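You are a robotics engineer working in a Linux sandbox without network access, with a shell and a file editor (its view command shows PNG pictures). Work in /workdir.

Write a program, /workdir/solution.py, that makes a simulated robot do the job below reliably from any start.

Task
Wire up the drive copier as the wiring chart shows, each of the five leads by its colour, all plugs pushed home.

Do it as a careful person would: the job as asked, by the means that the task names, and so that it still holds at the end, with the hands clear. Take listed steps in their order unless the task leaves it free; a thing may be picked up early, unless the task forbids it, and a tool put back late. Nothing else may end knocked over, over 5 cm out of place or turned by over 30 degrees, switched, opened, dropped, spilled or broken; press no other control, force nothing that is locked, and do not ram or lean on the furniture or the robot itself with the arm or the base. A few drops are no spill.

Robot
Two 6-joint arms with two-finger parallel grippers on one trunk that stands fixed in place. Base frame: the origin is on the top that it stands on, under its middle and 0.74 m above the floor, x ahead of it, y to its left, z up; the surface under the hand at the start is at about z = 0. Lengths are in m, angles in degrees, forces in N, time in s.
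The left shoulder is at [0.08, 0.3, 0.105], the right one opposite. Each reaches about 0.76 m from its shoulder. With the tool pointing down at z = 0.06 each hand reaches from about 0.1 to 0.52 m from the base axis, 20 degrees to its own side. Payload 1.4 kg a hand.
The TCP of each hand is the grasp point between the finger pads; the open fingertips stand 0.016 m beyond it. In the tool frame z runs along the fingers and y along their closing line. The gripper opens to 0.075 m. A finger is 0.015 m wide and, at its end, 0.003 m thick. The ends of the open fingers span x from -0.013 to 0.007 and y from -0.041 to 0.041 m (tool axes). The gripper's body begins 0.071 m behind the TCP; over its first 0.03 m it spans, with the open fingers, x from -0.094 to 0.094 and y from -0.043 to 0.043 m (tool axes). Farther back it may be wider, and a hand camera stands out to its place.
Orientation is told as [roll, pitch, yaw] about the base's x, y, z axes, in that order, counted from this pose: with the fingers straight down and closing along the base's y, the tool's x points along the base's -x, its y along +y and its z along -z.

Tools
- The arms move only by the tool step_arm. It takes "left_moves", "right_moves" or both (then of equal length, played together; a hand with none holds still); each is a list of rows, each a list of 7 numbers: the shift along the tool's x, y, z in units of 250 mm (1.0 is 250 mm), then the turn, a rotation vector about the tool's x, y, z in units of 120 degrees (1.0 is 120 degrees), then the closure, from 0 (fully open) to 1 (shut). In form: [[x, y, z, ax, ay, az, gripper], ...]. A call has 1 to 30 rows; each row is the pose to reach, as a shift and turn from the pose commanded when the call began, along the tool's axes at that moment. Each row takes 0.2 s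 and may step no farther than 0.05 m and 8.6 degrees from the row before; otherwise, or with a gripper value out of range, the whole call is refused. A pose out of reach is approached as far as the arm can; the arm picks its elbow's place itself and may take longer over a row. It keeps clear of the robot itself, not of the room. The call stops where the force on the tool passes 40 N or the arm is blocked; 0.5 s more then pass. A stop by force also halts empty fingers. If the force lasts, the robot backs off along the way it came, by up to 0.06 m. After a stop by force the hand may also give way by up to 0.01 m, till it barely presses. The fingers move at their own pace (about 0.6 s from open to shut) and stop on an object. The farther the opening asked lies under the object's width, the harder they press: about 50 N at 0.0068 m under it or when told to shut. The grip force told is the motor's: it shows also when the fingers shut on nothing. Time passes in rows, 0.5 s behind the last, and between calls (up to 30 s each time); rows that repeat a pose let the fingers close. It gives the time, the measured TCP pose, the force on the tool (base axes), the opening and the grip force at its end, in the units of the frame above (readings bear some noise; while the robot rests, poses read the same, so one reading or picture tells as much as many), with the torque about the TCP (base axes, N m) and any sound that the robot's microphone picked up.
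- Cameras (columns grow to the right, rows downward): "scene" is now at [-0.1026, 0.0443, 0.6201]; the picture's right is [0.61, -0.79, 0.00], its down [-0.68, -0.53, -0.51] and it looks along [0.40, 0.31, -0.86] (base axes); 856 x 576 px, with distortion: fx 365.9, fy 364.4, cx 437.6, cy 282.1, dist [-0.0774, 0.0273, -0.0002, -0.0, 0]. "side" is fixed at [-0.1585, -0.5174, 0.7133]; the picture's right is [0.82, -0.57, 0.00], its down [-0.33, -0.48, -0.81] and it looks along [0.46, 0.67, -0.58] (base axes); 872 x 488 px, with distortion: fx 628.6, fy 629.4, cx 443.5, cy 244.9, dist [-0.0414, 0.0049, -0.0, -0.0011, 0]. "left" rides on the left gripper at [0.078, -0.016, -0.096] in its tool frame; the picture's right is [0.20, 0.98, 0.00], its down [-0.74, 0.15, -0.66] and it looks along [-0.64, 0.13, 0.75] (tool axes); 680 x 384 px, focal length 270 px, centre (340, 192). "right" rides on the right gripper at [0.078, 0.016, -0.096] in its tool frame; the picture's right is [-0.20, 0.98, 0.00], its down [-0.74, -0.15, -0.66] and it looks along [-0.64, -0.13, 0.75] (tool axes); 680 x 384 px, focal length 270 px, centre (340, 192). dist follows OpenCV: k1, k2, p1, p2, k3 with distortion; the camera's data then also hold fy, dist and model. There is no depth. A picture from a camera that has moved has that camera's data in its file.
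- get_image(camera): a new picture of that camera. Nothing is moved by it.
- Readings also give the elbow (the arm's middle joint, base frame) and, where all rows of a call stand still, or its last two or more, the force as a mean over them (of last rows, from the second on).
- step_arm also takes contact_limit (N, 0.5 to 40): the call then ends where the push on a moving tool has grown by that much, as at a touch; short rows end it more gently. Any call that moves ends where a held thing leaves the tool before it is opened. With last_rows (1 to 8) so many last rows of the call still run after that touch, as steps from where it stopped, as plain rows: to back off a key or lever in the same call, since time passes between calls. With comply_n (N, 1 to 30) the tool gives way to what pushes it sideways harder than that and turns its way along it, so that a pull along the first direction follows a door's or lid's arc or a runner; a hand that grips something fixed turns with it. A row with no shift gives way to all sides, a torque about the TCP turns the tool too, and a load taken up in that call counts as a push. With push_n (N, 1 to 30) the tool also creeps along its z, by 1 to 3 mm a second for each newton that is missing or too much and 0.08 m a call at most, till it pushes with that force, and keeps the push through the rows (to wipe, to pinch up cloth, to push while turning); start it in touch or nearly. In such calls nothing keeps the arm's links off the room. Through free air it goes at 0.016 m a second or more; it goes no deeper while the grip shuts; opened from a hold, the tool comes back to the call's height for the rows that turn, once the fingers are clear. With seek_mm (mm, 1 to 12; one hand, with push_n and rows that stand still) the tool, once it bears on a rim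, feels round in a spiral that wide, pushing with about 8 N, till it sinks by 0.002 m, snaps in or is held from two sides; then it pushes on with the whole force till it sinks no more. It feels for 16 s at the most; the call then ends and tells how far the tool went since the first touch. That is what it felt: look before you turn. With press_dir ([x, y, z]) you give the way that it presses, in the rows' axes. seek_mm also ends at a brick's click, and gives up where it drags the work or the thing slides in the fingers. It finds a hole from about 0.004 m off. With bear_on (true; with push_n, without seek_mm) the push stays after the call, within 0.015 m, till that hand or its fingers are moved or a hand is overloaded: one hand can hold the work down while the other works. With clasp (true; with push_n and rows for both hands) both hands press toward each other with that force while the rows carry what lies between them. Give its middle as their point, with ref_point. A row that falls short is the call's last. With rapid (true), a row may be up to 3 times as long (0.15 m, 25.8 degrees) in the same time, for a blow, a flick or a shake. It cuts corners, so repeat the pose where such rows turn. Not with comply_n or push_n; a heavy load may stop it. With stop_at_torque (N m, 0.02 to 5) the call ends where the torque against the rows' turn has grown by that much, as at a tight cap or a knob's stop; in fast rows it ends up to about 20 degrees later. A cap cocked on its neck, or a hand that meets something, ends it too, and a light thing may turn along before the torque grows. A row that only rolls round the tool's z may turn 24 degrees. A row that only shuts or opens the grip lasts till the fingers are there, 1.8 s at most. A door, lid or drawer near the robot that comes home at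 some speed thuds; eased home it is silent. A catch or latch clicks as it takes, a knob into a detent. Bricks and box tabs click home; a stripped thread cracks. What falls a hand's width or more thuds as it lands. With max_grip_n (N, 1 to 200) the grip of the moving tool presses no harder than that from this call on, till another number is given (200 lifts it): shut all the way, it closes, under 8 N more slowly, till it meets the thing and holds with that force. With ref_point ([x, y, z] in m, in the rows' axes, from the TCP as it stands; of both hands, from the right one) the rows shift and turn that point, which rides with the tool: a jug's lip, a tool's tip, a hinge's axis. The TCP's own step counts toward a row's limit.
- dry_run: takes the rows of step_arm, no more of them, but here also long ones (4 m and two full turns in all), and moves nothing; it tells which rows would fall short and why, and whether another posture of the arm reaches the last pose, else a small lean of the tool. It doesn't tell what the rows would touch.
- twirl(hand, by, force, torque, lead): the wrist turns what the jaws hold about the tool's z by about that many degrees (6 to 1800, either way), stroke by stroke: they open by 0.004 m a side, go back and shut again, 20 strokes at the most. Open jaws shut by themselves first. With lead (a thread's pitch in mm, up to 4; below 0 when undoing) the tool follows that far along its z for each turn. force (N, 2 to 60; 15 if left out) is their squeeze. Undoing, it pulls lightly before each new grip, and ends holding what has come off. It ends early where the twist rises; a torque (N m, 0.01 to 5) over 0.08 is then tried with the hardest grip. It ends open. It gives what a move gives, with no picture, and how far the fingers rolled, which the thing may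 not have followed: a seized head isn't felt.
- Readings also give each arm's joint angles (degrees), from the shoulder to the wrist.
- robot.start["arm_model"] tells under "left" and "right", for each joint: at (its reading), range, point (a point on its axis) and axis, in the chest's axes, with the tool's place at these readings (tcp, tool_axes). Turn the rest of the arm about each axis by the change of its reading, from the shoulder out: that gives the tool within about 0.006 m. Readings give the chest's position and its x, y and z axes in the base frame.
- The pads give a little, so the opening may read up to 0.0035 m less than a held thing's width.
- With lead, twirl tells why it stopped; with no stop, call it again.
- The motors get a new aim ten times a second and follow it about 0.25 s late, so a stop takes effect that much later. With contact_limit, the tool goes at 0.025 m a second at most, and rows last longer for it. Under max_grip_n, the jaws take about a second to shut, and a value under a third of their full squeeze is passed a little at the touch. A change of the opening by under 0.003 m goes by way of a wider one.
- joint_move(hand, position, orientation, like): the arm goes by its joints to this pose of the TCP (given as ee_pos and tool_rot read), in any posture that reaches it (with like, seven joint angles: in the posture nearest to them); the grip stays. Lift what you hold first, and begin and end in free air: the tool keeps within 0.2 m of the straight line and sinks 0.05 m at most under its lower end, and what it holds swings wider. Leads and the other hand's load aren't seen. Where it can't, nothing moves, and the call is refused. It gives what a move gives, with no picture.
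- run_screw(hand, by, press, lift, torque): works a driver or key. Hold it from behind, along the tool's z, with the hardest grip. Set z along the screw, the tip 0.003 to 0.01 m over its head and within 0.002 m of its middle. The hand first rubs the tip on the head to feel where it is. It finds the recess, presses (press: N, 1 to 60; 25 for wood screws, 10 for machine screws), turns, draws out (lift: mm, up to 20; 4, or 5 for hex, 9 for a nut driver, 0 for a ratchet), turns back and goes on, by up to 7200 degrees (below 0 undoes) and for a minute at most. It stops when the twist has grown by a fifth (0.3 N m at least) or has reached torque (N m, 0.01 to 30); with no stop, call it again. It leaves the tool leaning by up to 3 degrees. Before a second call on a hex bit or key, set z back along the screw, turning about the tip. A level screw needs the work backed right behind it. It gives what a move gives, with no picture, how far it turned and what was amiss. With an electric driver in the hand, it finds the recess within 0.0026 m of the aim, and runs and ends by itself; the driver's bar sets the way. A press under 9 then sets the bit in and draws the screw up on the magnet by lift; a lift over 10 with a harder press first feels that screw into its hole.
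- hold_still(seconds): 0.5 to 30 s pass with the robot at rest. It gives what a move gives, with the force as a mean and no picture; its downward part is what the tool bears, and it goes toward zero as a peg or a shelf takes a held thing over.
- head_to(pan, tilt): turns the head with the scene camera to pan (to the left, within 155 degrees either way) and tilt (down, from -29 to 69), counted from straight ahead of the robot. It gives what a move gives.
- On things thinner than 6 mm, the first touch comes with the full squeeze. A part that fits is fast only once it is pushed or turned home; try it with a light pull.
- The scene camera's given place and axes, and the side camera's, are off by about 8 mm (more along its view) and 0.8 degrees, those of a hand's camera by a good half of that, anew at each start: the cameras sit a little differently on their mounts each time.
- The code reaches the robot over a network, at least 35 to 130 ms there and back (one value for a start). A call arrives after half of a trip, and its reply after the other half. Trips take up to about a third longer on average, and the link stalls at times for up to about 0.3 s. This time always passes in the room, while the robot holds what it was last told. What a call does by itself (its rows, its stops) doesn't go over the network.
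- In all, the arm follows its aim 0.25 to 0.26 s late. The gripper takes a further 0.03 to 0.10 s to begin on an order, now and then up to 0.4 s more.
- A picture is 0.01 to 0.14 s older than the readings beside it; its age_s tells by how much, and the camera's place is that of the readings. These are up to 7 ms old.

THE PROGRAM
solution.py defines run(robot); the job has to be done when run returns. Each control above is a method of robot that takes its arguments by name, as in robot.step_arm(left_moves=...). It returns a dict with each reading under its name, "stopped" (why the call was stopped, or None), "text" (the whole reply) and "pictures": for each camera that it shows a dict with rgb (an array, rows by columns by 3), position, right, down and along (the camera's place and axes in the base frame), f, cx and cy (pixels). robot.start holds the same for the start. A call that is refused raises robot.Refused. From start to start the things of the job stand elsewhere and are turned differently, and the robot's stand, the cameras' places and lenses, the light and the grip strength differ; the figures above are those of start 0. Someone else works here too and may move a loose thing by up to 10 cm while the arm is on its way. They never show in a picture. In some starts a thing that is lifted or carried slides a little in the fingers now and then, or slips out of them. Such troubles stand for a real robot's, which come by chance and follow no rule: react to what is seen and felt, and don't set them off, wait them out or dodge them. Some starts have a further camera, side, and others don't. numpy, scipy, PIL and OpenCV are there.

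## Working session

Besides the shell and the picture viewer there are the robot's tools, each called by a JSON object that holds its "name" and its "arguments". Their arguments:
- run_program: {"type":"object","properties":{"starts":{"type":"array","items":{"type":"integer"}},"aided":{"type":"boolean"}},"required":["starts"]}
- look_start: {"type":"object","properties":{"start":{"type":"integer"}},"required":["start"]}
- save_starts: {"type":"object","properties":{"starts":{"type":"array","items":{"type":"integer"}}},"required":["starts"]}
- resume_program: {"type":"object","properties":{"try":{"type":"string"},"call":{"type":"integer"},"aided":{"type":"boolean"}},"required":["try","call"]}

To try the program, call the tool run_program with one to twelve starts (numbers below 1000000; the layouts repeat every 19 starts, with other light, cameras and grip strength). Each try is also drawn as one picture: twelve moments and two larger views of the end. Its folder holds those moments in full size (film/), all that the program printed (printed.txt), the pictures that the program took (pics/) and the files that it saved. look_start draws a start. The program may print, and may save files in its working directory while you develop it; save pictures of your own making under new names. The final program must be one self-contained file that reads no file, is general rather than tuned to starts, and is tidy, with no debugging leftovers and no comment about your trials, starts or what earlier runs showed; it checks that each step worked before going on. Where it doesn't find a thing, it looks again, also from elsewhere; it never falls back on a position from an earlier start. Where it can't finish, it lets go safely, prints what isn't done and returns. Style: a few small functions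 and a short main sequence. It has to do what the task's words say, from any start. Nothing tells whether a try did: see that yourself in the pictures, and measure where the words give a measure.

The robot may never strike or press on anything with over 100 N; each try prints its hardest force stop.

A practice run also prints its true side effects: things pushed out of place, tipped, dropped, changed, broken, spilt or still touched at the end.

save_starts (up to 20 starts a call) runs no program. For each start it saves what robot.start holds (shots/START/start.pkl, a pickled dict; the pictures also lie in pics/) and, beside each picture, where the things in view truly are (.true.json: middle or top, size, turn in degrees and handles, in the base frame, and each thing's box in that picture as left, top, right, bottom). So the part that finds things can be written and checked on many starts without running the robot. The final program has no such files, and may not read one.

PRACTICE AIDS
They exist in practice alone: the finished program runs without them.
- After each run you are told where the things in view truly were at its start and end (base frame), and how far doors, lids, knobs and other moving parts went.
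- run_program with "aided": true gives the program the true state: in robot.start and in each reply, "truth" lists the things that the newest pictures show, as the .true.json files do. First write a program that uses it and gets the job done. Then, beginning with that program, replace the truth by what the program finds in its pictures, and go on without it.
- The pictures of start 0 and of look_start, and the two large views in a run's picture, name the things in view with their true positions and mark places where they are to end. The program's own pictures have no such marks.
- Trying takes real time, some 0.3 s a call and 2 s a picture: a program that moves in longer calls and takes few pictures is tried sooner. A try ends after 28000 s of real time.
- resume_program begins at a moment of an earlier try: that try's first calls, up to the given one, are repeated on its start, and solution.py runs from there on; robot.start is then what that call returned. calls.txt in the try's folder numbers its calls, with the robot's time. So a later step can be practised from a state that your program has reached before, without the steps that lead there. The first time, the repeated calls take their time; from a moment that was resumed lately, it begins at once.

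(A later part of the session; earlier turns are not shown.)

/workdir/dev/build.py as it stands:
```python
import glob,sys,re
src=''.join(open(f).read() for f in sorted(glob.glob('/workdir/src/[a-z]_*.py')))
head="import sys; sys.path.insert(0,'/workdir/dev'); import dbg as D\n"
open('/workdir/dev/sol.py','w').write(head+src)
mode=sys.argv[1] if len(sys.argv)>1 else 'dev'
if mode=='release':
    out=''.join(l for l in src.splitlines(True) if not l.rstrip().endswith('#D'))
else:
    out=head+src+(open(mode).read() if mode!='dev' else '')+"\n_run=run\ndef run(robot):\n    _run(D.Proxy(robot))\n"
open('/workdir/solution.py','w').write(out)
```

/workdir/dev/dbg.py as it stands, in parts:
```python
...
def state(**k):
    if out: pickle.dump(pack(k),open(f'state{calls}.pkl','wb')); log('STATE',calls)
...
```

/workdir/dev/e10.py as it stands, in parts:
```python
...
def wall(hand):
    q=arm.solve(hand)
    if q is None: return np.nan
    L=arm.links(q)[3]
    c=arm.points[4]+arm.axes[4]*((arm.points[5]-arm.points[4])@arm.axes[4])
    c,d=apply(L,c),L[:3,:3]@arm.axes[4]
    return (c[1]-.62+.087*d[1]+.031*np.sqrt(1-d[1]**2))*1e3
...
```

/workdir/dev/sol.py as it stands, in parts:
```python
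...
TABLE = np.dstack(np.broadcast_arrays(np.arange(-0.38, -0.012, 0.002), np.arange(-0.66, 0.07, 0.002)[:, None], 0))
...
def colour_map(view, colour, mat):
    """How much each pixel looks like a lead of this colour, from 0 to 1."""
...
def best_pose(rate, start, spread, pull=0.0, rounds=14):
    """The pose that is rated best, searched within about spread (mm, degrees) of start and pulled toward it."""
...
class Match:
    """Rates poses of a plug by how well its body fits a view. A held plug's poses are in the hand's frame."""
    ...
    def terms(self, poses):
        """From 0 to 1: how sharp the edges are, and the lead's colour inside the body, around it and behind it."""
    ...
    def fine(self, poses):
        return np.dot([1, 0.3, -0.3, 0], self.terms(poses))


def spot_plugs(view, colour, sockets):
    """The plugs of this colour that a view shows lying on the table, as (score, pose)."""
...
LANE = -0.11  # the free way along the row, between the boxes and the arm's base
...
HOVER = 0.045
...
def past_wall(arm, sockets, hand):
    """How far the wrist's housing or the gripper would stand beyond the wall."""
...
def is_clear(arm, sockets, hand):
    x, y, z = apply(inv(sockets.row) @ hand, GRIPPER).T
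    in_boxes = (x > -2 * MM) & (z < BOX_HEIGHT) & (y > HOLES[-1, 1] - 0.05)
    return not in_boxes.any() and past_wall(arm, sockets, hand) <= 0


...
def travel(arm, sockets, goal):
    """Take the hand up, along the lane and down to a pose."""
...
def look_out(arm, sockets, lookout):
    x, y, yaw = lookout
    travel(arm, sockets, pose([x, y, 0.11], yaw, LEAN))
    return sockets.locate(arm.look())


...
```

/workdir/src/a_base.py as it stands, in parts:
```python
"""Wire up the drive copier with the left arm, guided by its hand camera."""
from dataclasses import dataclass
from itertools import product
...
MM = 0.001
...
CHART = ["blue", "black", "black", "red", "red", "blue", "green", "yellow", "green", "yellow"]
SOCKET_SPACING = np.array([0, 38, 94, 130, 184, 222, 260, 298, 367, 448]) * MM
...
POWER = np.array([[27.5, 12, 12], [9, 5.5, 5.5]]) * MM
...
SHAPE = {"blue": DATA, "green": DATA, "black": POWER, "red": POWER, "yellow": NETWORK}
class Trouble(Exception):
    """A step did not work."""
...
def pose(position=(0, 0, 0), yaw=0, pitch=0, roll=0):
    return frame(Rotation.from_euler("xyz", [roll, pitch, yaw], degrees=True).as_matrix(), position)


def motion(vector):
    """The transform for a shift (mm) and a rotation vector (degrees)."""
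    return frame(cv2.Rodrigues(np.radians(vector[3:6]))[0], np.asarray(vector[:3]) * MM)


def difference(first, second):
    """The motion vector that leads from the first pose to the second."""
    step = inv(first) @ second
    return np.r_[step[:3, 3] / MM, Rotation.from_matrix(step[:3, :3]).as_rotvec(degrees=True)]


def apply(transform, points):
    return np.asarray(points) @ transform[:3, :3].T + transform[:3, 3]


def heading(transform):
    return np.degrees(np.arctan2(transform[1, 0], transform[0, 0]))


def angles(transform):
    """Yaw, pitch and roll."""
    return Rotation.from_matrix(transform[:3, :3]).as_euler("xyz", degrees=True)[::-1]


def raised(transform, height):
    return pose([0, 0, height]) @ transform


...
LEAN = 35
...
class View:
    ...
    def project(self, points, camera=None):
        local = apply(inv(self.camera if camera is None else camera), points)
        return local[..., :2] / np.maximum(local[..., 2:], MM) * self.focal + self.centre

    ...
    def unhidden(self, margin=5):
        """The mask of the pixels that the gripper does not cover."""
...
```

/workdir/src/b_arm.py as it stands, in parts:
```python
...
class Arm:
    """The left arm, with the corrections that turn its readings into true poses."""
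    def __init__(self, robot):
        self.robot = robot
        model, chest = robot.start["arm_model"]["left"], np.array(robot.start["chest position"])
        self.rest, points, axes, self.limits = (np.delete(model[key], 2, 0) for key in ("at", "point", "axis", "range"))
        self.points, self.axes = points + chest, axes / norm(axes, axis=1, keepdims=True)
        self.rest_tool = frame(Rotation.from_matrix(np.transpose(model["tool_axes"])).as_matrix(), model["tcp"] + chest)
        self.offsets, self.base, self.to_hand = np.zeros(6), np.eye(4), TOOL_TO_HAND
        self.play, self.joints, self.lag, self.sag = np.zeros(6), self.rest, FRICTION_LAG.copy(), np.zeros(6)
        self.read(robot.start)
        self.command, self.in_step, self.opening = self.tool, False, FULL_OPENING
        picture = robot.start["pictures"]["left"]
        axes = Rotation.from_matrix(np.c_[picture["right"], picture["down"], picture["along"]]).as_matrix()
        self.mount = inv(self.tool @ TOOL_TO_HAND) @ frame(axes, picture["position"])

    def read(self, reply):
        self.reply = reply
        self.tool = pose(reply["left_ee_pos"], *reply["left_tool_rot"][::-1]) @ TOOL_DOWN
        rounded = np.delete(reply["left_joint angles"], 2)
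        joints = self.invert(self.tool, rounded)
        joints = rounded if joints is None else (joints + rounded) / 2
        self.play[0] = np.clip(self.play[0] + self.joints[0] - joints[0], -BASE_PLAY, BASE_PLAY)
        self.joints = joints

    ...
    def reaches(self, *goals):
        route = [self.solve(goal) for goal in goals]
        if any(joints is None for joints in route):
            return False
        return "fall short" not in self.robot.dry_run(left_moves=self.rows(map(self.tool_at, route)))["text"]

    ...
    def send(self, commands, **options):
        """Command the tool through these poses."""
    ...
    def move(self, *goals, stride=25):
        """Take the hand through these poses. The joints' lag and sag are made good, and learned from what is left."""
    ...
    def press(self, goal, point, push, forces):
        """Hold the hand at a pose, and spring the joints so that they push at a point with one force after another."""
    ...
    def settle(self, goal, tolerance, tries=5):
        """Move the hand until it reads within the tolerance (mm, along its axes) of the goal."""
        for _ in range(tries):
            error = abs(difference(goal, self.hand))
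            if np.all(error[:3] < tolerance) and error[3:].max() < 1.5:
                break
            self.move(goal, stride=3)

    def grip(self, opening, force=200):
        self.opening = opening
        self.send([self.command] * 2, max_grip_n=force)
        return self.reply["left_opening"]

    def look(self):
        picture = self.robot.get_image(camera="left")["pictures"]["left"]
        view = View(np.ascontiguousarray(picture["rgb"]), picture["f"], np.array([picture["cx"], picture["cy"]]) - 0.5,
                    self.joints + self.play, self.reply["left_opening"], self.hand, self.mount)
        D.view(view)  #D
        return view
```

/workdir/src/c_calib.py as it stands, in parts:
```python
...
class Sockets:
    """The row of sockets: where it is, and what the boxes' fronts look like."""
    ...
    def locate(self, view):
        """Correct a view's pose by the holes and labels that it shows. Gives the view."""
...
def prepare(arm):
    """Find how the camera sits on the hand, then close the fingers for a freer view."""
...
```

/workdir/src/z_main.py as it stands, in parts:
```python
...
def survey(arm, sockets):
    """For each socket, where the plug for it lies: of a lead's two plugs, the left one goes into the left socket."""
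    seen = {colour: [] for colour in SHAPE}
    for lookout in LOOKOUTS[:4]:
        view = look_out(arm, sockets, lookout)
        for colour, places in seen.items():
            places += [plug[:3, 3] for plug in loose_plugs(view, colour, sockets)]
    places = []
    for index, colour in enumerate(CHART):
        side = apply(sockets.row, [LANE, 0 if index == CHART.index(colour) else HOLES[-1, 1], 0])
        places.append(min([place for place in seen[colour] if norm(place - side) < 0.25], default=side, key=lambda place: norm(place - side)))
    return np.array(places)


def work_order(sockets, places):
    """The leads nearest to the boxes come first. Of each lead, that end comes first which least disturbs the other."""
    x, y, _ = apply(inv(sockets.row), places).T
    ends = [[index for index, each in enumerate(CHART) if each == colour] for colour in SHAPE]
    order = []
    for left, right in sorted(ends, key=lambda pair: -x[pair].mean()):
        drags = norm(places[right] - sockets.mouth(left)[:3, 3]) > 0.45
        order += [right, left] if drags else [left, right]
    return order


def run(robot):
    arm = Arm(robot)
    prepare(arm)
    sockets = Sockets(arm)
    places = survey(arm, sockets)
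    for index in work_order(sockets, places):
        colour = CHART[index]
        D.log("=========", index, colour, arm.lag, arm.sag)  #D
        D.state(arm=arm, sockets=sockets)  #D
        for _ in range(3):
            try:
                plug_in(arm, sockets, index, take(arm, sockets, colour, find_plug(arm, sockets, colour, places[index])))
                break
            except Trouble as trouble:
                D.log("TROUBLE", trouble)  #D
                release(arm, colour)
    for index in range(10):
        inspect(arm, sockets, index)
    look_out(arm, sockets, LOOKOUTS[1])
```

View /workdir/view/a.png

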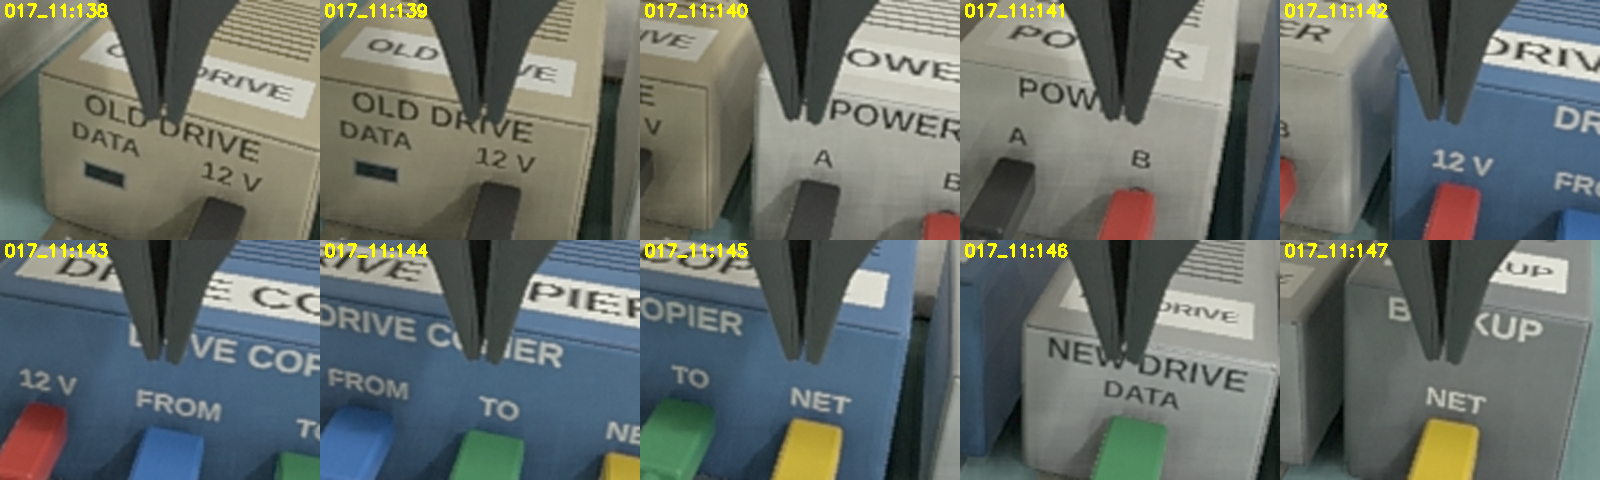

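```bash
cd /workdir && python3 - <<'E'
p='src/b_arm.py'; s=open(p).read()
s=s.replace("        self.read(robot.start)\n","        self.held, self.snapped = None, False\n        self.read(robot.start)\n")
s=s.replace('''        self.reply = reply
''','''        self.reply = reply
        self.snapped |= "snap" in reply["text"]
''')
s=s.replace('''        picture = self.robot.get_image(camera="left")["pictures"]["left"]
''','''        self.read(self.robot.get_image(camera="left"))
        picture = self.reply["pictures"]["left"]
''')
s=s.replace("self.send([self.command] * 2, max_grip_n=force)","self.send([self.command] * 4)").replace("def grip(self, opening, force=200):","def grip(self, opening):")
open(p,'w').write(s)
E
cat > src/f_pick.py <<'E'
# ---------------------------------------------------------------- taking a plug

# Where the hand goes to look over the table: x, y and yaw. The first four show nearly all of it.
LOOKOUTS = [pose([x, y, 0.11], yaw, LEAN) for x, y, yaw in (
    (0.2, 0.18, -60), (0.17, 0.14, 20), (0.2, 0.46, 20), (0.26, 0.46, 120), (0.17, 0.46, 40), (0.2, 0.18, -80),
    (0.17, 0.46, -20), (0.23, 0.18, -20), (0.29, 0.54, 70), (0.29, 0.2, -75), (0.23, 0.34, -70))]
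GRIP_BACK = 6 * MM  # the fingertips hold a plug this far behind the middle of its body
GRIP_HEIGHT = 3.5 * MM


def loose_plugs(view, colour, sockets):
    found = spot_plugs(view, colour, sockets)
    D.log("spot", colour, [(round(float(s), 2), *(apply(inv(sockets.row), p[:3, 3])[:2] * 1e3 + [400, 620]).round().tolist(), round(heading(p))) for s, p in found if s > 1.3])  #D
    found.sort(key=lambda each: -each[0])
    return [plug for score, plug in found if score > 1.8 and (inv(sockets.row) @ plug)[0, 3] < -15 * MM][:2]


def nearest(plugs, place):
    return min(plugs, key=lambda plug: norm(plug[:3, 3] - place))


def look_from(arm, sockets, hand):
    travel(arm, sockets, hand)
    return sockets.locate(arm.look())


def find_plug(arm, sockets, colour, place):
    """Look over the table for the loose plug of this colour that is nearest to a place."""
    def awkwardness(lookout):
        x, y, _ = apply(inv(lookout @ pose(pitch=-LEAN)), place)
        return np.hypot(x - 0.03, y) + 0.2 * (x < -0.03) + 0.1 * (x > 0.06 and abs(y) < 0.05)

    arm.opening, plugs = 2 * MM, []
    for lookout in sorted(LOOKOUTS, key=awkwardness):
        plugs += loose_plugs(look_from(arm, sockets, lookout), colour, sockets)
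        if any(norm(plug[:3, 3] - place) < 0.18 for plug in plugs):
            break
    if not plugs:
        raise Trouble(f"no loose {colour} plug is in sight")
    return nearest(plugs, place)


def plan_grasp(arm, sockets, plug):
    """The hand's pose on a plug: leaning and from behind, as the sockets need it, or else in any way that has room."""
    spot = pose([*plug[:2, 3], GRIP_HEIGHT], heading(plug)) @ pose([-GRIP_BACK, 0, 0])
    for flip, pitch, turn in product((0, 180), (0, 18, 35, 50), (0, 10, -10, 20, -20)):
        hand = spot @ pose(yaw=flip + turn) @ pose([-pitch / 7 * MM, 0, 0], pitch=pitch)
        if is_clear(arm, sockets, hand) and arm.reaches(raised(hand, HOVER), hand):
            D.log("grasp", flip, pitch, turn)  #D
            return hand, turn
    raise Trouble("the plug is out of reach")


def lower(arm, hand):
    """Bring the hand down to a pose, ever more slowly."""
    arm.move(*(raised(hand, height * MM) for height in (20, 10, 6, 3, 0)), stride=10)


def grasp(arm, colour, hand, plug):
    """Lower the open fingers round a plug and shut them."""
    lower(arm, hand)
    arm.settle(hand, [1.5, 1.5, 0.7], tries=3)
    D.log("at", difference(hand, arm.hand), D.tr(colour))  #D
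    squeeze = SHAPE[colour][0, 1] - arm.grip(0)
    D.log("gripped", squeeze * 1e3)  #D
    if not -MM < squeeze < 4 * MM:
        arm.look()  #D
        raise Trouble("the fingers did not close on the plug alone")
    arm.held = inv(arm.hand) @ plug
    arm.held[1, 3] = 0


def pick(arm, sockets, colour, plug):
    """Grasp a loose plug, and draw it back from under any cable that lies across it."""
    for _ in range(4):
        hand, turn = plan_grasp(arm, sockets, plug)
        arm.opening = SHAPE[colour][0, 1] + (7 + abs(turn) / 4) * MM
        plugs = loose_plugs(look_from(arm, sockets, raised(hand, HOVER)), colour, sockets)
        if not plugs:
            raise Trouble("the plug is no longer there")
        expected, plug = plug, nearest(plugs, plug[:3, 3])
        if abs(difference(expected, plug)).max() < 15:
            break
    else:
        raise Trouble("the plug is not where it seemed to be")
    hand, turn = plan_grasp(arm, sockets, plug)
    grasp(arm, colour, hand, plug @ pose(yaw=turn))
    back = pose([0, 0, 3 * MM] - plug[:3, 0] * 0.035) @ hand
    if is_clear(arm, sockets, back) and arm.reaches(back):
        arm.move(raised(hand, 2 * MM), back, stride=12)


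def release(arm):
    arm.held = None
    arm.grip(arm.reply["left_opening"] + 9 * MM)
    arm.move(raised(arm.hand, 0.03), stride=12)


def set_down(arm, sockets, colour):
    """Lay the held plug on a free spot of the mat where it can be grasped from behind. Gives its pose there."""
    along = np.clip(apply(inv(sockets.row), arm.hand[:3, 3])[1], -0.45, -0.08)
    start = apply(sockets.row, [LANE - 0.02, along, SHAPE[colour][0, 2] / 2 + MM])
    yaws = sorted(range(-90, 91, 15), key=lambda yaw: abs(yaw - heading(arm.hand @ arm.held) / 2))
    yaw = next((yaw for yaw in yaws if is_clear(arm, sockets, pose(start, yaw) @ inv(arm.held))), None)
    if yaw is None:
        raise Trouble("there is no room to lay the plug down")
    view = look_from(arm, sockets, raised(pose(start, yaw) @ inv(arm.held), HOVER))
    places = apply(sockets.row, TABLE)
    bare = Match.read(colour_map(view, "mat", sockets.mat) * view.unhidden(), np.float32(view.project(places)))
    away = norm(places - start, axis=2)
    merit = np.minimum(ndimage.distance_transform_edt(bare > 0.3, 2 * MM), 0.028) - away / 5 - (away > 0.05)
    plug = pose([*places[np.unravel_index(merit.argmax(), merit.shape)][:2], start[2]], yaw)
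    D.log("set down", plug[:3, 3] * 1e3, yaw, merit.max())  #D
    travel(arm, sockets, raised(plug @ inv(arm.held), HOVER))
    lower(arm, plug @ inv(arm.held))
    release(arm)
    return plug


def take(arm, sockets, colour, plug):
    """Grasp a plug so that it can be plugged in, moving it first if need be."""
    for _ in range(3):
        pick(arm, sockets, colour, plug)
        if abs(angles(arm.held)).max() < 8:
            return
        plug = set_down(arm, sockets, colour)
    raise Trouble("the plug cannot be grasped from behind")


E
cat > src/g_insert.py <<'E'
# ---------------------------------------------------------------- plugging in

STANDOFF = 13 * MM


def tip_of(colour):
    body, nose = SHAPE[colour][:, 0]
    return pose([body / 2 + nose, 0, 0])


def entry(arm, sockets, index):
    """A socket's mouth, tilted as far as the wrist needs to keep off the wall."""
    mouths = [sockets.mouth(index) @ pose(yaw=tilt / 2, roll=tilt) for tilt in np.arange(0, 5.1, 0.5)]
    return next((mouth for mouth in mouths if past_wall(arm, sockets, mouth @ pose([-0.042, 0, 0])) < -MM), mouths[-1])


def sight_tip(arm, sockets, colour):
    """The pose of the held plug's tip, counted from the hand's pose as it reads."""
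    view = sockets.locate(arm.look())
    if view.opening < SHAPE[colour][0, 1] - 4 * MM:
        raise Trouble("the plug has slipped out")
    match = Match(view, colour, sockets.mat, held=True)
    seen = best_pose(match.fine, arm.held, [3, 0.3, 2, 3, 2.5, 0.5], pull=0.004)
    D.log("held", difference(arm.held, seen), match.fine(seen[None])[0], D.tr(colour))  #D
    return inv(arm.hand) @ view.hand @ seen @ tip_of(colour)


def push(arm, mouth, tip, depth, force):
    """Push the held plug into a socket, and ease off again."""
    try:
        arm.press(mouth @ pose([depth, 0, 0]) @ inv(tip), mouth[:3, 3], mouth[:3, 0],
                  [*np.linspace(8, force, 5), force, force / 2, 3, 1])
    except Trouble as stop:
        if "blocked" not in str(stop):
            raise


def try_socket(arm, sockets, colour, mouth, tip):
    """Press the tip lightly on a socket's mouth and, if it goes in, push until the plug snaps home."""
    arm.snapped = False
    arm.press(mouth @ pose([MM, 0, 0]) @ inv(tip), mouth[:3, 3], mouth[:3, 0], [2, 5, 8, 11])
    for force in (18, 25):
        seen = difference(mouth, arm.hand @ sight_tip(arm, sockets, colour))
        D.log("pressed", difference(mouth, arm.hand @ tip)[:3], "seen", seen)  #D
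        if arm.snapped or seen[0] - norm(seen[1:3]) < (0 if force < 20 else 2):
            break
        push(arm, mouth, tip, SHAPE[colour][1, 0], force)
        D.log("pushed", force, arm.snapped, difference(mouth, arm.hand @ tip)[:3])  #D
        if arm.snapped:
            break
    return arm.snapped


def plug_in(arm, sockets, index):
    colour, mouth = CHART[index], entry(arm, sockets, index)
    travel(arm, sockets, mouth @ pose([-1.5 * STANDOFF, 0, 0]) @ inv(arm.held @ tip_of(colour)))
    D.state(arm=arm, sockets=sockets, held=arm.held, index=index)  #D
    aim = np.zeros(3)
    for height in (0, 0, 1.3, -1.3, 0, 2.5, -2.5):
        tip = sight_tip(arm, sockets, colour)
        if abs(angles(tip)).max() > 10 or tip[0, 3] < SHAPE[colour][1, 0] + 13 * MM:
            raise Trouble("the plug has slid in the fingers")
        tip[:3, :3] = motion(difference(np.eye(4), tip) / 2)[:3, :3]
        target = raised(mouth, height * MM)
        for _ in range(5):
            back, front = (target @ pose(aim - [gap, 0, 0]) @ inv(tip) for gap in (STANDOFF, 0))
            arm.move(back, front, stride=6)
            miss = difference(target, arm.hand @ tip)[:3]
            aim = np.clip(aim - 0.5 * miss * [0, MM, MM], -4 * MM, 4 * MM)
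            D.log("approach", miss, aim * 1e3)  #D
            if norm(miss[1:]) < 1.5:
                break
        if norm(miss[1:]) > 4:
            raise Trouble("something holds the hand back")
        if try_socket(arm, sockets, colour, target, tip):
            release(arm)
            return
        arm.move(back, stride=12)
    raise Trouble("the plug does not go into its socket")


def sight_plug(arm, sockets, index):
    """The pose of the plug in a socket, or None if there is none."""
    colour, arm.opening = CHART[index], 2 * MM
    above = sockets.mouth(max(index, 1)) @ pose([-0.035, 0, 0.05], pitch=15)
    match = Match(look_from(arm, sockets, above), colour, sockets.mat)
    start = sockets.mouth(index) @ pose([-SHAPE[colour][0, 0] / 2 - 2 * MM, 0, 0])
    plug = best_pose(match.rough, start, [3, 0.3, 0.3, 20 if SHAPE[colour] is POWER else 2, 2, 1.5], pull=0.004)
    plug = best_pose(match.fine, plug, [1.5, 0.2, 0.2, 3, 1, 1], pull=0.004)
    edges, core, _, _ = match.terms(plug[None])
    D.log("inspect", index, difference(start, plug) - [2, 0, 0, 0, 0, 0], edges, core)  #D
    return plug if edges > 0.42 and core > 0.8 else None


def make_fast(arm, sockets, index):
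    """Look at a socket, and push its plug home if it stands out. Tells whether the plug is home."""
    colour, mouth = CHART[index], entry(arm, sockets, index)
    (length, width, height), (depth, _, _) = SHAPE[colour]
    for pushes_left in (2, 1, 0):
        plug = sight_plug(arm, sockets, index)
        if plug is None:
            return False
        middle = (inv(mouth) @ plug)[0, 3]
        if middle + length / 2 > -2.3 * MM:
            return True
        if pushes_left:
            D.log("NOTE push again", index)  #D
            hand = mouth @ pose([middle - GRIP_BACK, 0, GRIP_HEIGHT - MM - height / 2])
            arm.opening = width + 9 * MM
            travel(arm, sockets, raised(hand, 0.03))
            grasp(arm, colour, hand, mouth @ pose([middle, 0, 0]))
            push(arm, mouth, arm.held @ tip_of(colour), depth, 22)
            release(arm)
    return False


E
python3 - <<'E'
p='/workdir/src/z_main.py'; s=open(p).read()
s=s.replace("view = look_out(arm, sockets, lookout)","view = look_from(arm, sockets, lookout)")
a=s.index("def work_order")
s=s[:a]+'''def work_order(sockets, places):
    """The leads that lie nearest to the boxes, and those that belong farthest to the right, come first, so that
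    their loops do not catch the others. Of each lead, that end comes first which least disturbs the other."""
    x = apply(inv(sockets.row), places)[:, 0]
    ends = [[index for index, each in enumerate(CHART) if each == colour] for colour in SHAPE]
    order = []
    for left, right in sorted(ends, key=lambda pair: -x[pair].mean() - SOCKET_SPACING[pair].mean() / 5):
        drags = norm(places[right] - sockets.mouth(left)[:3, 3]) > 0.42
        order += [right, left] if drags else [left, right]
    return order


def let_go(arm, sockets, colour):
    """After a mishap, lay down what the hand holds and lift it clear."""
    with suppress(Trouble):
        if arm.held is not None and arm.reply["left_opening"] > 3 * MM:
            arm.move(arm.hand @ pose([-STANDOFF, 0, 0]), stride=8)
            set_down(arm, sockets, colour)
    with suppress(Trouble):
        if arm.held is not None or arm.hand[2, 3] < HOVER - 0.02:
            release(arm)


def is_home(arm, sockets, index):
    try:
        return make_fast(arm, sockets, index)
    except Trouble as trouble:
        D.log("TROUBLE", trouble)  #D
        let_go(arm, sockets, CHART[index])
        return False


def connect(arm, sockets, index, place):
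    """Bring the loose plug that lies near a place to its socket."""
    colour = CHART[index]
    for _ in range(3):
        D.log("=========", index, colour, arm.lag, arm.sag)  #D
        D.state(arm=arm, sockets=sockets, index=index, place=place)  #D
        try:
            take(arm, sockets, colour, find_plug(arm, sockets, colour, place))
            plug_in(arm, sockets, index)
            return
        except Trouble as trouble:
            D.log("TROUBLE", trouble)  #D
            if arm.held is not None:
                place = arm.hand[:3, 3]
            let_go(arm, sockets, colour)
            if is_home(arm, sockets, index) or "in sight" in str(trouble):
                return


def run(robot):
    arm = Arm(robot)
    undone = range(len(CHART))
    try:
        prepare(arm)
        sockets = Sockets(arm)
        places = survey(arm, sockets)
        undone = order = work_order(sockets, places)
        for _ in range(2):
            for index in undone:
                connect(arm, sockets, index, places[index])
            undone = sorted((index for index in range(len(CHART)) if not is_home(arm, sockets, index)), key=order.index)
            if not undone:
                break
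        travel(arm, sockets, sockets.row @ pose([LANE - 0.03, -0.3, 0.12], 0, 25))
    except (Trouble, robot.Refused) as trouble:
        print(f"Stopped: {trouble}")
    for index in undone:
        print(f"Not done: the {CHART[index]} plug is not home in socket {index + 1} from the left.")
'''
open(p,'w').write(s)
p='/workdir/src/a_base.py'; s=open(p).read()
s=s.replace("from dataclasses","from contextlib import suppress\nfrom dataclasses")
open(p,'w').write(s)
E
python3 dev/build.py dev; cat runs/017_start0/calls.txt | sed -n 3,6p | cut -c1-300; cat > /tmp/x.py <<'E'
def run(robot):
    r=robot.get_image(camera='left'); print(list(r), r['text'])
E
python3 dev/build.py /tmp/x.py
```

```text
3 3.3 s get_image
4 4.7 s step_arm
5 4.7 s get_image
6 6.3 s step_arm
```

{"name": "resume_program", "arguments": {"try": "017_start0", "call": 1}}

```text
start 0: the program ran to its end; ended at 2 s after 1 calls; force stops 0; side effects: none; picture: runs/018_start0/film.png
truly, at the start (base frame, m): yellow network lead middle [0.327, 0.345, 0.003]; yellow network plug middle [0.312, 0.542, 0.007], turned 5.0 degrees; yellow network plug middle [0.343, 0.147, 0.007], turned -175.0 degrees; red power lead middle [0.332, 0.455, 0.003]; red power plug middle [0.317, 0.652, 0.006], turned 4.0 degrees; red power plug middle [0.345, 0.258, 0.006], turned -176.0 degrees; green data lead middle [0.246, 0.27, 0.003]; green data plug middle [0.282, 0.463, 0.005], turned -18.0 degrees; green data plug middle [0.239, 0.074, 0.005], turned 180.0 degrees; black power lead middle [0.213, 0.428, 0.004]; black power plug middle [0.235, 0.624, 0.006], turned -3.0 degrees; black power plug middle [0.176, 0.235, 0.006], turned 168.0 degrees; blue data lead middle [0.188, 0.318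, 0.003]; blue data plug middle [0.179, 0.515, 0.005], turned 2.0 degrees; blue data plug middle [0.196, 0.121, 0.005], turned -178.0 degrees; knurled board screw middle [0.336, -0.272, 0.02], turned -90.0 degrees
truly, at the end (base frame, m): yellow network lead middle [0.327, 0.345, 0.003]; yellow network plug middle [0.312, 0.542, 0.007], turned 5.0 degrees; yellow network plug middle [0.343, 0.147, 0.007], turned -175.0 degrees; red power lead middle [0.332, 0.455, 0.003]; red power plug middle [0.317, 0.652, 0.006], turned 4.0 degrees; red power plug middle [0.345, 0.258, 0.006], turned -176.0 degrees; green data lead middle [0.246, 0.27, 0.003]; green data plug middle [0.282, 0.463, 0.005], turned -18.0 degrees; green data plug middle [0.239, 0.074, 0.005], turned 180.0 degrees; black power lead middle [0.213, 0.428, 0.004]; black power plug middle [0.235, 0.624, 0.006], turned -3.0 degrees; black power plug middle [0.176, 0.235, 0.006], turned 168.0 degrees; blue data lead middle [0.188, 0.318, 0.003]; blue data plug middle [0.179, 0.515, 0.005], turned 2.0 degrees; blue data plug middle [0.196, 0.121, 0.005], turned -178.0 degrees; knurled board screw middle [0.336, -0.272, 0.02], turned -90.0 degrees
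['stopped', 'text', 'taken', 'pictures'] taken
```

```bash
cd /workdir && python3 - <<'E'
p='src/b_arm.py'; s=open(p).read()
s=s.replace('''        self.read(self.robot.get_image(camera="left"))
        picture = self.reply["pictures"]["left"]
''','''        picture = self.robot.get_image(camera="left")["pictures"]["left"]
''')
open(p,'w').write(s)
E
python3 dev/build.py dev; python3 -m pyflakes solution.py 2>&1 | head; df -h /workdir | tail -1; du -sh runs
```

```text
python3.13: No module named pyflakes
/dev/vda        252G  3.4G   78G   5% /
1.7G	runs
```

{"name": "run_program", "arguments": {"starts": [19,27,30,32,33,36], "aided": true}}

```text
start 19: the program ran to its end; ended at 399 s after 276 calls; force stops 0; side effects: none; picture: runs/019_start19/film.png
truly, at the start (base frame, m): yellow network lead middle [0.327, 0.345, 0.003]; yellow network plug middle [0.312, 0.542, 0.007], turned 5.0 degrees; yellow network plug middle [0.343, 0.147, 0.007], turned -175.0 degrees; red power lead middle [0.332, 0.455, 0.003]; red power plug middle [0.317, 0.652, 0.006], turned 4.0 degrees; red power plug middle [0.345, 0.258, 0.006], turned -176.0 degrees; green data lead middle [0.246, 0.27, 0.003]; green data plug middle [0.282, 0.463, 0.005], turned -18.0 degrees; green data plug middle [0.239, 0.074, 0.005], turned 180.0 degrees; black power lead middle [0.213, 0.428, 0.004]; black power plug middle [0.235, 0.624, 0.006], turned -3.0 degrees; black power plug middle [0.176, 0.235, 0.006], turned 168.0 degrees; blue data lead middle [0.188, 0.318, 0.003]; blue data plug middle [0.179, 0.515, 0.005], turned 2.0 degrees; blue data plug middle [0.196, 0.121, 0.005], turned -178.0 degrees; knurled board screw middle [0.336, -0.272, 0.02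], turned -90.0 degrees
truly, at the end (base frame, m): yellow network lead middle [0.301, 0.279, 0.015]; yellow network plug middle [0.388, 0.321, 0.026], turned -90.0 degrees; yellow network plug middle [0.388, 0.171, 0.026], turned -90.0 degrees; red power lead middle [0.3, 0.421, 0.013]; red power plug middle [0.385, 0.489, 0.026], turned -90.0 degrees; red power plug middle [0.385, 0.435, 0.026], turned -90.0 degrees; green data lead middle [0.281, 0.308, 0.013]; green data plug middle [0.385, 0.359, 0.026], turned -90.0 degrees; green data plug middle [0.385, 0.252, 0.026], turned -90.0 degrees; black power lead middle [0.28, 0.559, 0.011]; black power plug middle [0.385, 0.581, 0.025], turned -89.0 degrees; black power plug middle [0.385, 0.525, 0.025], turned -90.0 degrees; blue data lead middle [0.294, 0.506, 0.016]; blue data plug middle [0.384, 0.618, 0.026], turned -88.0 degrees; blue data plug middle [0.385, 0.397, 0.026], turned -90.0 degrees; knurled board screw middle [0.336, -0.272, 0.02], turned -90.0 degrees

start 27: the program ran to its end; ended at 448 s after 371 calls; force stops 0; side effects: none; picture: runs/019_start27/film.png
truly, at the start (base frame, m): yellow network lead middle [0.328, 0.301, 0.003]; yellow network plug middle [0.313, 0.498, 0.007], turned 4.0 degrees; yellow network plug middle [0.343, 0.103, 0.007], turned -176.0 degrees; red power lead middle [0.346, 0.43, 0.003]; red power plug middle [0.333, 0.627, 0.006], turned 3.0 degrees; red power plug middle [0.357, 0.233, 0.006], turned -177.0 degrees; green data lead middle [0.24, 0.268, 0.003]; green data plug middle [0.24, 0.465, 0.005], turned -1.0 degrees; green data plug middle [0.243, 0.071, 0.005], turned -179.0 degrees; black power lead middle [0.189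, 0.45, 0.004]; black power plug middle [0.169, 0.646, 0.006], turned 5.0 degrees; black power plug middle [0.204, 0.254, 0.006], turned -179.0 degrees; blue data lead middle [0.216, 0.449, 0.003]; blue data plug middle [0.271, 0.638, 0.005], turned -18.0 degrees; blue data plug middle [0.158, 0.261, 0.005], turned 164.0 degrees; knurled board screw middle [0.336, -0.272, 0.02], turned -90.0 degrees
truly, at the end (base frame, m): yellow network lead middle [0.313, 0.289, 0.015]; yellow network plug middle [0.388, 0.321, 0.026], turned -90.0 degrees; yellow network plug middle [0.388, 0.171, 0.026], turned -90.0 degrees; red power lead middle [0.295, 0.431, 0.012]; red power plug middle [0.385, 0.489, 0.026], turned -90.0 degrees; red power plug middle [0.385, 0.435, 0.026], turned -90.0 degrees; green data lead middle [0.281, 0.306, 0.014]; green data plug middle [0.385, 0.359, 0.026], turned -91.0 degrees; green data plug middle [0.385, 0.252, 0.026], turned -90.0 degrees; black power lead middle [0.292, 0.515, 0.013]; black power plug middle [0.385, 0.581, 0.025], turned -90.0 degrees; black power plug middle [0.385, 0.525, 0.026], turned -90.0 degrees; blue data lead middle [0.295, 0.506, 0.015]; blue data plug middle [0.385, 0.619, 0.026], turned -89.0 degrees; blue data plug middle [0.385, 0.397, 0.026], turned -90.0 degrees; knurled board screw middle [0.336, -0.272, 0.02], turned -90.0 degrees

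start 30: the program ran to its end; ended at 952 s after 633 calls; force stops 2, the hardest at 40 N; side effects: none; picture: runs/019_start30/film.png
truly, at the start (base frame, m): yellow network lead middle [0.361, 0.342, 0.003]; yellow network plug middle [0.364, 0.54, 0.007], turned -1.0 degrees; yellow network plug middle [0.358, 0.144, 0.007], turned 179.0 degrees; red power lead middle [0.293, 0.43, 0.003]; red power plug middle [0.302, 0.627, 0.006], turned -3.0 degrees; red power plug middle [0.282, 0.233, 0.006], turned 177.0 degrees; green data lead middle [0.229, 0.275, 0.003]; green data plug middle [0.27, 0.467, 0.005], turned -11.0 degrees; green data plug middle [0.195, 0.082, 0.005], turned 175.0 degrees; black power lead middle [0.223, 0.414, 0.003]; black power plug middle [0.226, 0.612, 0.006], turned -1.0 degrees; black power plug middle [0.226, 0.217, 0.006], turned -175.0 degrees; blue data lead middle [0.15, 0.328, 0.003]; blue data plug middle [0.177, 0.523, 0.005], turned -8.0 degrees; blue data plug middle [0.121, 0.133, 0.005], turned 172.0 degrees; knurled board screw middle [0.336, -0.272, 0.02], turned -90.0 degrees
truly, at the end (base frame, m): yellow network lead middle [0.329, 0.304, 0.015]; yellow network plug middle [0.388, 0.321, 0.026], turned -89.0 degrees; yellow network plug middle [0.388, 0.172, 0.026], turned -92.0 degrees; red power lead middle [0.295, 0.423, 0.014]; red power plug middle [0.384, 0.488, 0.026], turned -88.0 degrees; red power plug middle [0.385, 0.434, 0.026], turned -88.0 degrees; green data lead middle [0.248, 0.33, 0.008]; green data plug middle [0.384, 0.358, 0.025], turned -86.0 degrees; green data plug middle [0.285, 0.26, 0.005], turned -91.0 degrees; black power lead middle [0.212,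 0.364, 0.004]; black power plug middle [0.265, 0.183, 0.006], turned -159.0 degrees; blue data lead middle [0.243, 0.503, 0.011]; blue data plug middle [0.385, 0.618, 0.026], turned -88.0 degrees; blue data plug middle [0.148, 0.333, 0.005], turned 157.0 degrees; knurled board screw middle [0.336, -0.272, 0.02], turned -90.0 degrees; new board middle [0.366, -0.22, 0.021], turned -90.0 degrees
Stopped: it found no way there; nothing moved
Not done: the yellow plug is not home in socket 10 from the left.
Not done: the green plug is not home in socket 7 from the left.
Not done: the green plug is not home in socket 9 from the left.
Not done: the black plug is not home in socket 2 from the left.
Not done: the black plug is not home in socket 3 from the left.
Not done: the blue plug is not home in socket 6 from the left.

start 32: the program ran to its end; ended at 604 s after 423 calls; force stops 0; side effects: none; picture: runs/019_start32/film.png
truly, at the start (base frame, m): yellow network lead middle [0.339, 0.3, 0.003]; yellow network plug middle [0.341, 0.498, 0.007], turned -3.0 degrees; yellow network plug middle [0.344, 0.102, 0.007], turned -178.0 degrees; red power lead middle [0.297, 0.356, 0.003]; red power plug middle [0.289, 0.553, 0.006], turned 2.0 degrees; red power plug middle [0.305, 0.16, 0.006], turned -173.0 degrees; green data lead middle [0.258, 0.326, 0.003]; green data plug middle [0.25, 0.522, 0.005], turned 2.0 degrees; green data plug middle [0.267, 0.129, 0.005], turned -178.0 degrees; black power lead middle [0.323, 0.423, 0.003]; black power plug middle [0.338, 0.62, 0.006], turned -4.0 degrees; black power plug middle [0.311, 0.227, 0.006], turned 179.0 degrees; blue data lead middle [0.187, 0.441, 0.003]; blue data plug middle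 [0.204, 0.637, 0.005], turned -5.0 degrees; blue data plug middle [0.168, 0.245, 0.005], turned 175.0 degrees; knurled board screw middle [0.336, -0.272, 0.02], turned -90.0 degrees
truly, at the end (base frame, m): yellow network lead middle [0.336, 0.307, 0.024]; yellow network plug middle [0.388, 0.321, 0.026], turned -91.0 degrees; yellow network plug middle [0.388, 0.171, 0.026], turned -91.0 degrees; red power lead middle [0.28, 0.466, 0.014]; red power plug middle [0.385, 0.489, 0.026], turned -90.0 degrees; red power plug middle [0.385, 0.435, 0.025], turned -90.0 degrees; green data lead middle [0.281, 0.302, 0.013]; green data plug middle [0.385, 0.359, 0.026], turned -90.0 degrees; green data plug middle [0.385, 0.252, 0.026], turned -90.0 degrees; black power lead middle [0.331, 0.481, 0.017]; black power plug middle [0.385, 0.58, 0.026], turned -87.0 degrees; black power plug middle [0.385, 0.524, 0.026], turned -86.0 degrees; blue data lead middle [0.295, 0.501, 0.018]; blue data plug middle [0.385, 0.618, 0.026], turned -88.0 degrees; blue data plug middle [0.385, 0.397, 0.026], turned -90.0 degrees; knurled board screw middle [0.336, -0.272, 0.02], turned -90.0 degrees

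start 33: the program ran to its end; ended at 1272 s after 1133 calls; force stops 1, the hardest at 40 N; side effects: none; picture: runs/019_start33/film.png
truly, at the start (base frame, m): yellow network lead middle [0.347, 0.344, 0.003]; yellow network plug middle [0.363, 0.541, 0.007], turned 2.0 degrees; yellow network plug middle [0.332, 0.147, 0.007], turned -178.0 degrees; red power lead middle [0.337, 0.421, 0.003]; red power plug middle [0.325, 0.617, 0.006], turned 6.0 degrees; red power plug middle [0.362, 0.229, 0.006], turned -160.0 degrees; green data lead middle [0.243, 0.315, 0.003]; green data plug middle [0.24, 0.512, 0.005], turned 1.0 degrees; green data plug middle [0.246, 0.118, 0.005], turned 178.0 degrees; black power lead middle [0.252, 0.439, 0.004]; black power plug middle [0.271, 0.635, 0.006], turned -4.0 degrees; black power plug middle [0.212, 0.247, 0.006], turned 162.0 degrees; blue data lead middle [0.149, 0.346, 0.003]; blue data plug middle [0.18, 0.54, 0.005], turned -9.0 degrees; blue data plug middle [0.116, 0.152, 0.005], turned 171.0 degrees; knurled board screw middle [0.336, -0.272, 0.02], turned -90.0 degrees
truly, at the end (base frame, m): yellow network lead middle [0.298, 0.273, 0.012]; yellow network plug middle [0.388, 0.321, 0.026], turned -90.0 degrees; yellow network plug middle [0.388, 0.171, 0.026], turned -90.0 degrees; red power lead middle [0.338, 0.336, 0.01]; red power plug middle [0.385, 0.489, 0.025], turned -173.0 degrees; red power plug middle [0.376, 0.151, 0.01], turned 108.0 degrees; green data lead middle [0.35, 0.333, 0.013]; green data plug middle [0.268, 0.41, 0.009], turned -64.0 degrees; green data plug middle [0.39, 0.358, 0.009], turned 3.0 degrees; black power lead middle [0.302, 0.254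, 0.013]; black power plug middle [0.191, 0.324, 0.008], turned 114.0 degrees; blue data lead middle [0.164, 0.399, 0.003]; blue data plug middle [0.174, 0.573, 0.005], turned -26.0 degrees; blue data plug middle [0.286, 0.318, 0.009], turned -74.0 degrees; knurled board screw middle [0.336, -0.272, 0.02], turned -90.0 degrees; new board middle [0.366, -0.22, 0.021], turned -90.0 degrees
Not done: the yellow plug is not home in socket 10 from the left.
Not done: the red plug is not home in socket 5 from the left.
Not done: the green plug is not home in socket 7 from the left.
Not done: the green plug is not home in socket 9 from the left.
Not done: the blue plug is not home in socket 6 from the left.
Not done: the blue plug is not home in socket 1 from the left.
Not done: the black plug is not home in socket 2 from the left.
Not done: the black plug is not home in socket 3 from the left.

start 36: the program ran to its end; ended at 458 s after 304 calls; force stops 2, the hardest at 40 N; side effects: none; picture: runs/019_start36/film.png
truly, at the start (base frame, m): yellow network lead middle [0.348, 0.416, 0.003]; yellow network plug middle [0.345, 0.614, 0.007], turned 1.0 degrees; yellow network plug middle [0.35, 0.218, 0.007], turned -179.0 degrees; red power lead middle [0.333, 0.323, 0.003]; red power plug middle [0.315, 0.519, 0.006], turned 9.0 degrees; red power plug middle [0.333, 0.126, 0.006], turned 179.0 degrees; green data lead middle [0.233, 0.366, 0.003]; green data plug middle [0.243, 0.562, 0.005], turned -3.0 degrees; green data plug middle [0.224, 0.169, 0.005], turned 176.0 degrees; black power lead middle [0.193, 0.435, 0.003]; black power plug middle [0.17, 0.631, 0.006], turned 7.0 degrees; black power plug middle [0.217, 0.24,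 0.006], turned -173.0 degrees; blue data lead middle [0.168, 0.27, 0.003]; blue data plug middle [0.211, 0.462, 0.005], turned -15.0 degrees; blue data plug middle [0.134, 0.076, 0.005], turned 170.0 degrees; knurled board screw middle [0.336, -0.272, 0.02], turned -90.0 degrees
truly, at the end (base frame, m): yellow network lead middle [0.289, 0.266, 0.013]; yellow network plug middle [0.388, 0.321, 0.026], turned -90.0 degrees; yellow network plug middle [0.387, 0.172, 0.026], turned -94.0 degrees; red power lead middle [0.282, 0.454, 0.012]; red power plug middle [0.385, 0.489, 0.026], turned -90.0 degrees; red power plug middle [0.385, 0.435, 0.026], turned -90.0 degrees; green data lead middle [0.282, 0.308, 0.013]; green data plug middle [0.385, 0.359, 0.026], turned -90.0 degrees; green data plug middle [0.385, 0.252, 0.026], turned -90.0 degrees; black power lead middle [0.219, 0.536, 0.008]; black power plug middle [0.165, 0.668, 0.006], turned -15.0 degrees; black power plug middle [0.385, 0.525, 0.026], turned -90.0 degrees; blue data lead middle [0.295, 0.501, 0.017]; blue data plug middle [0.385, 0.618, 0.026], turned -88.0 degrees; blue data plug middle [0.385, 0.397, 0.026], turned -90.0 degrees; knurled board screw middle [0.336, -0.272, 0.02], turned -90.0 degrees
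Not done: the black plug is not home in socket 2 from the left.
```

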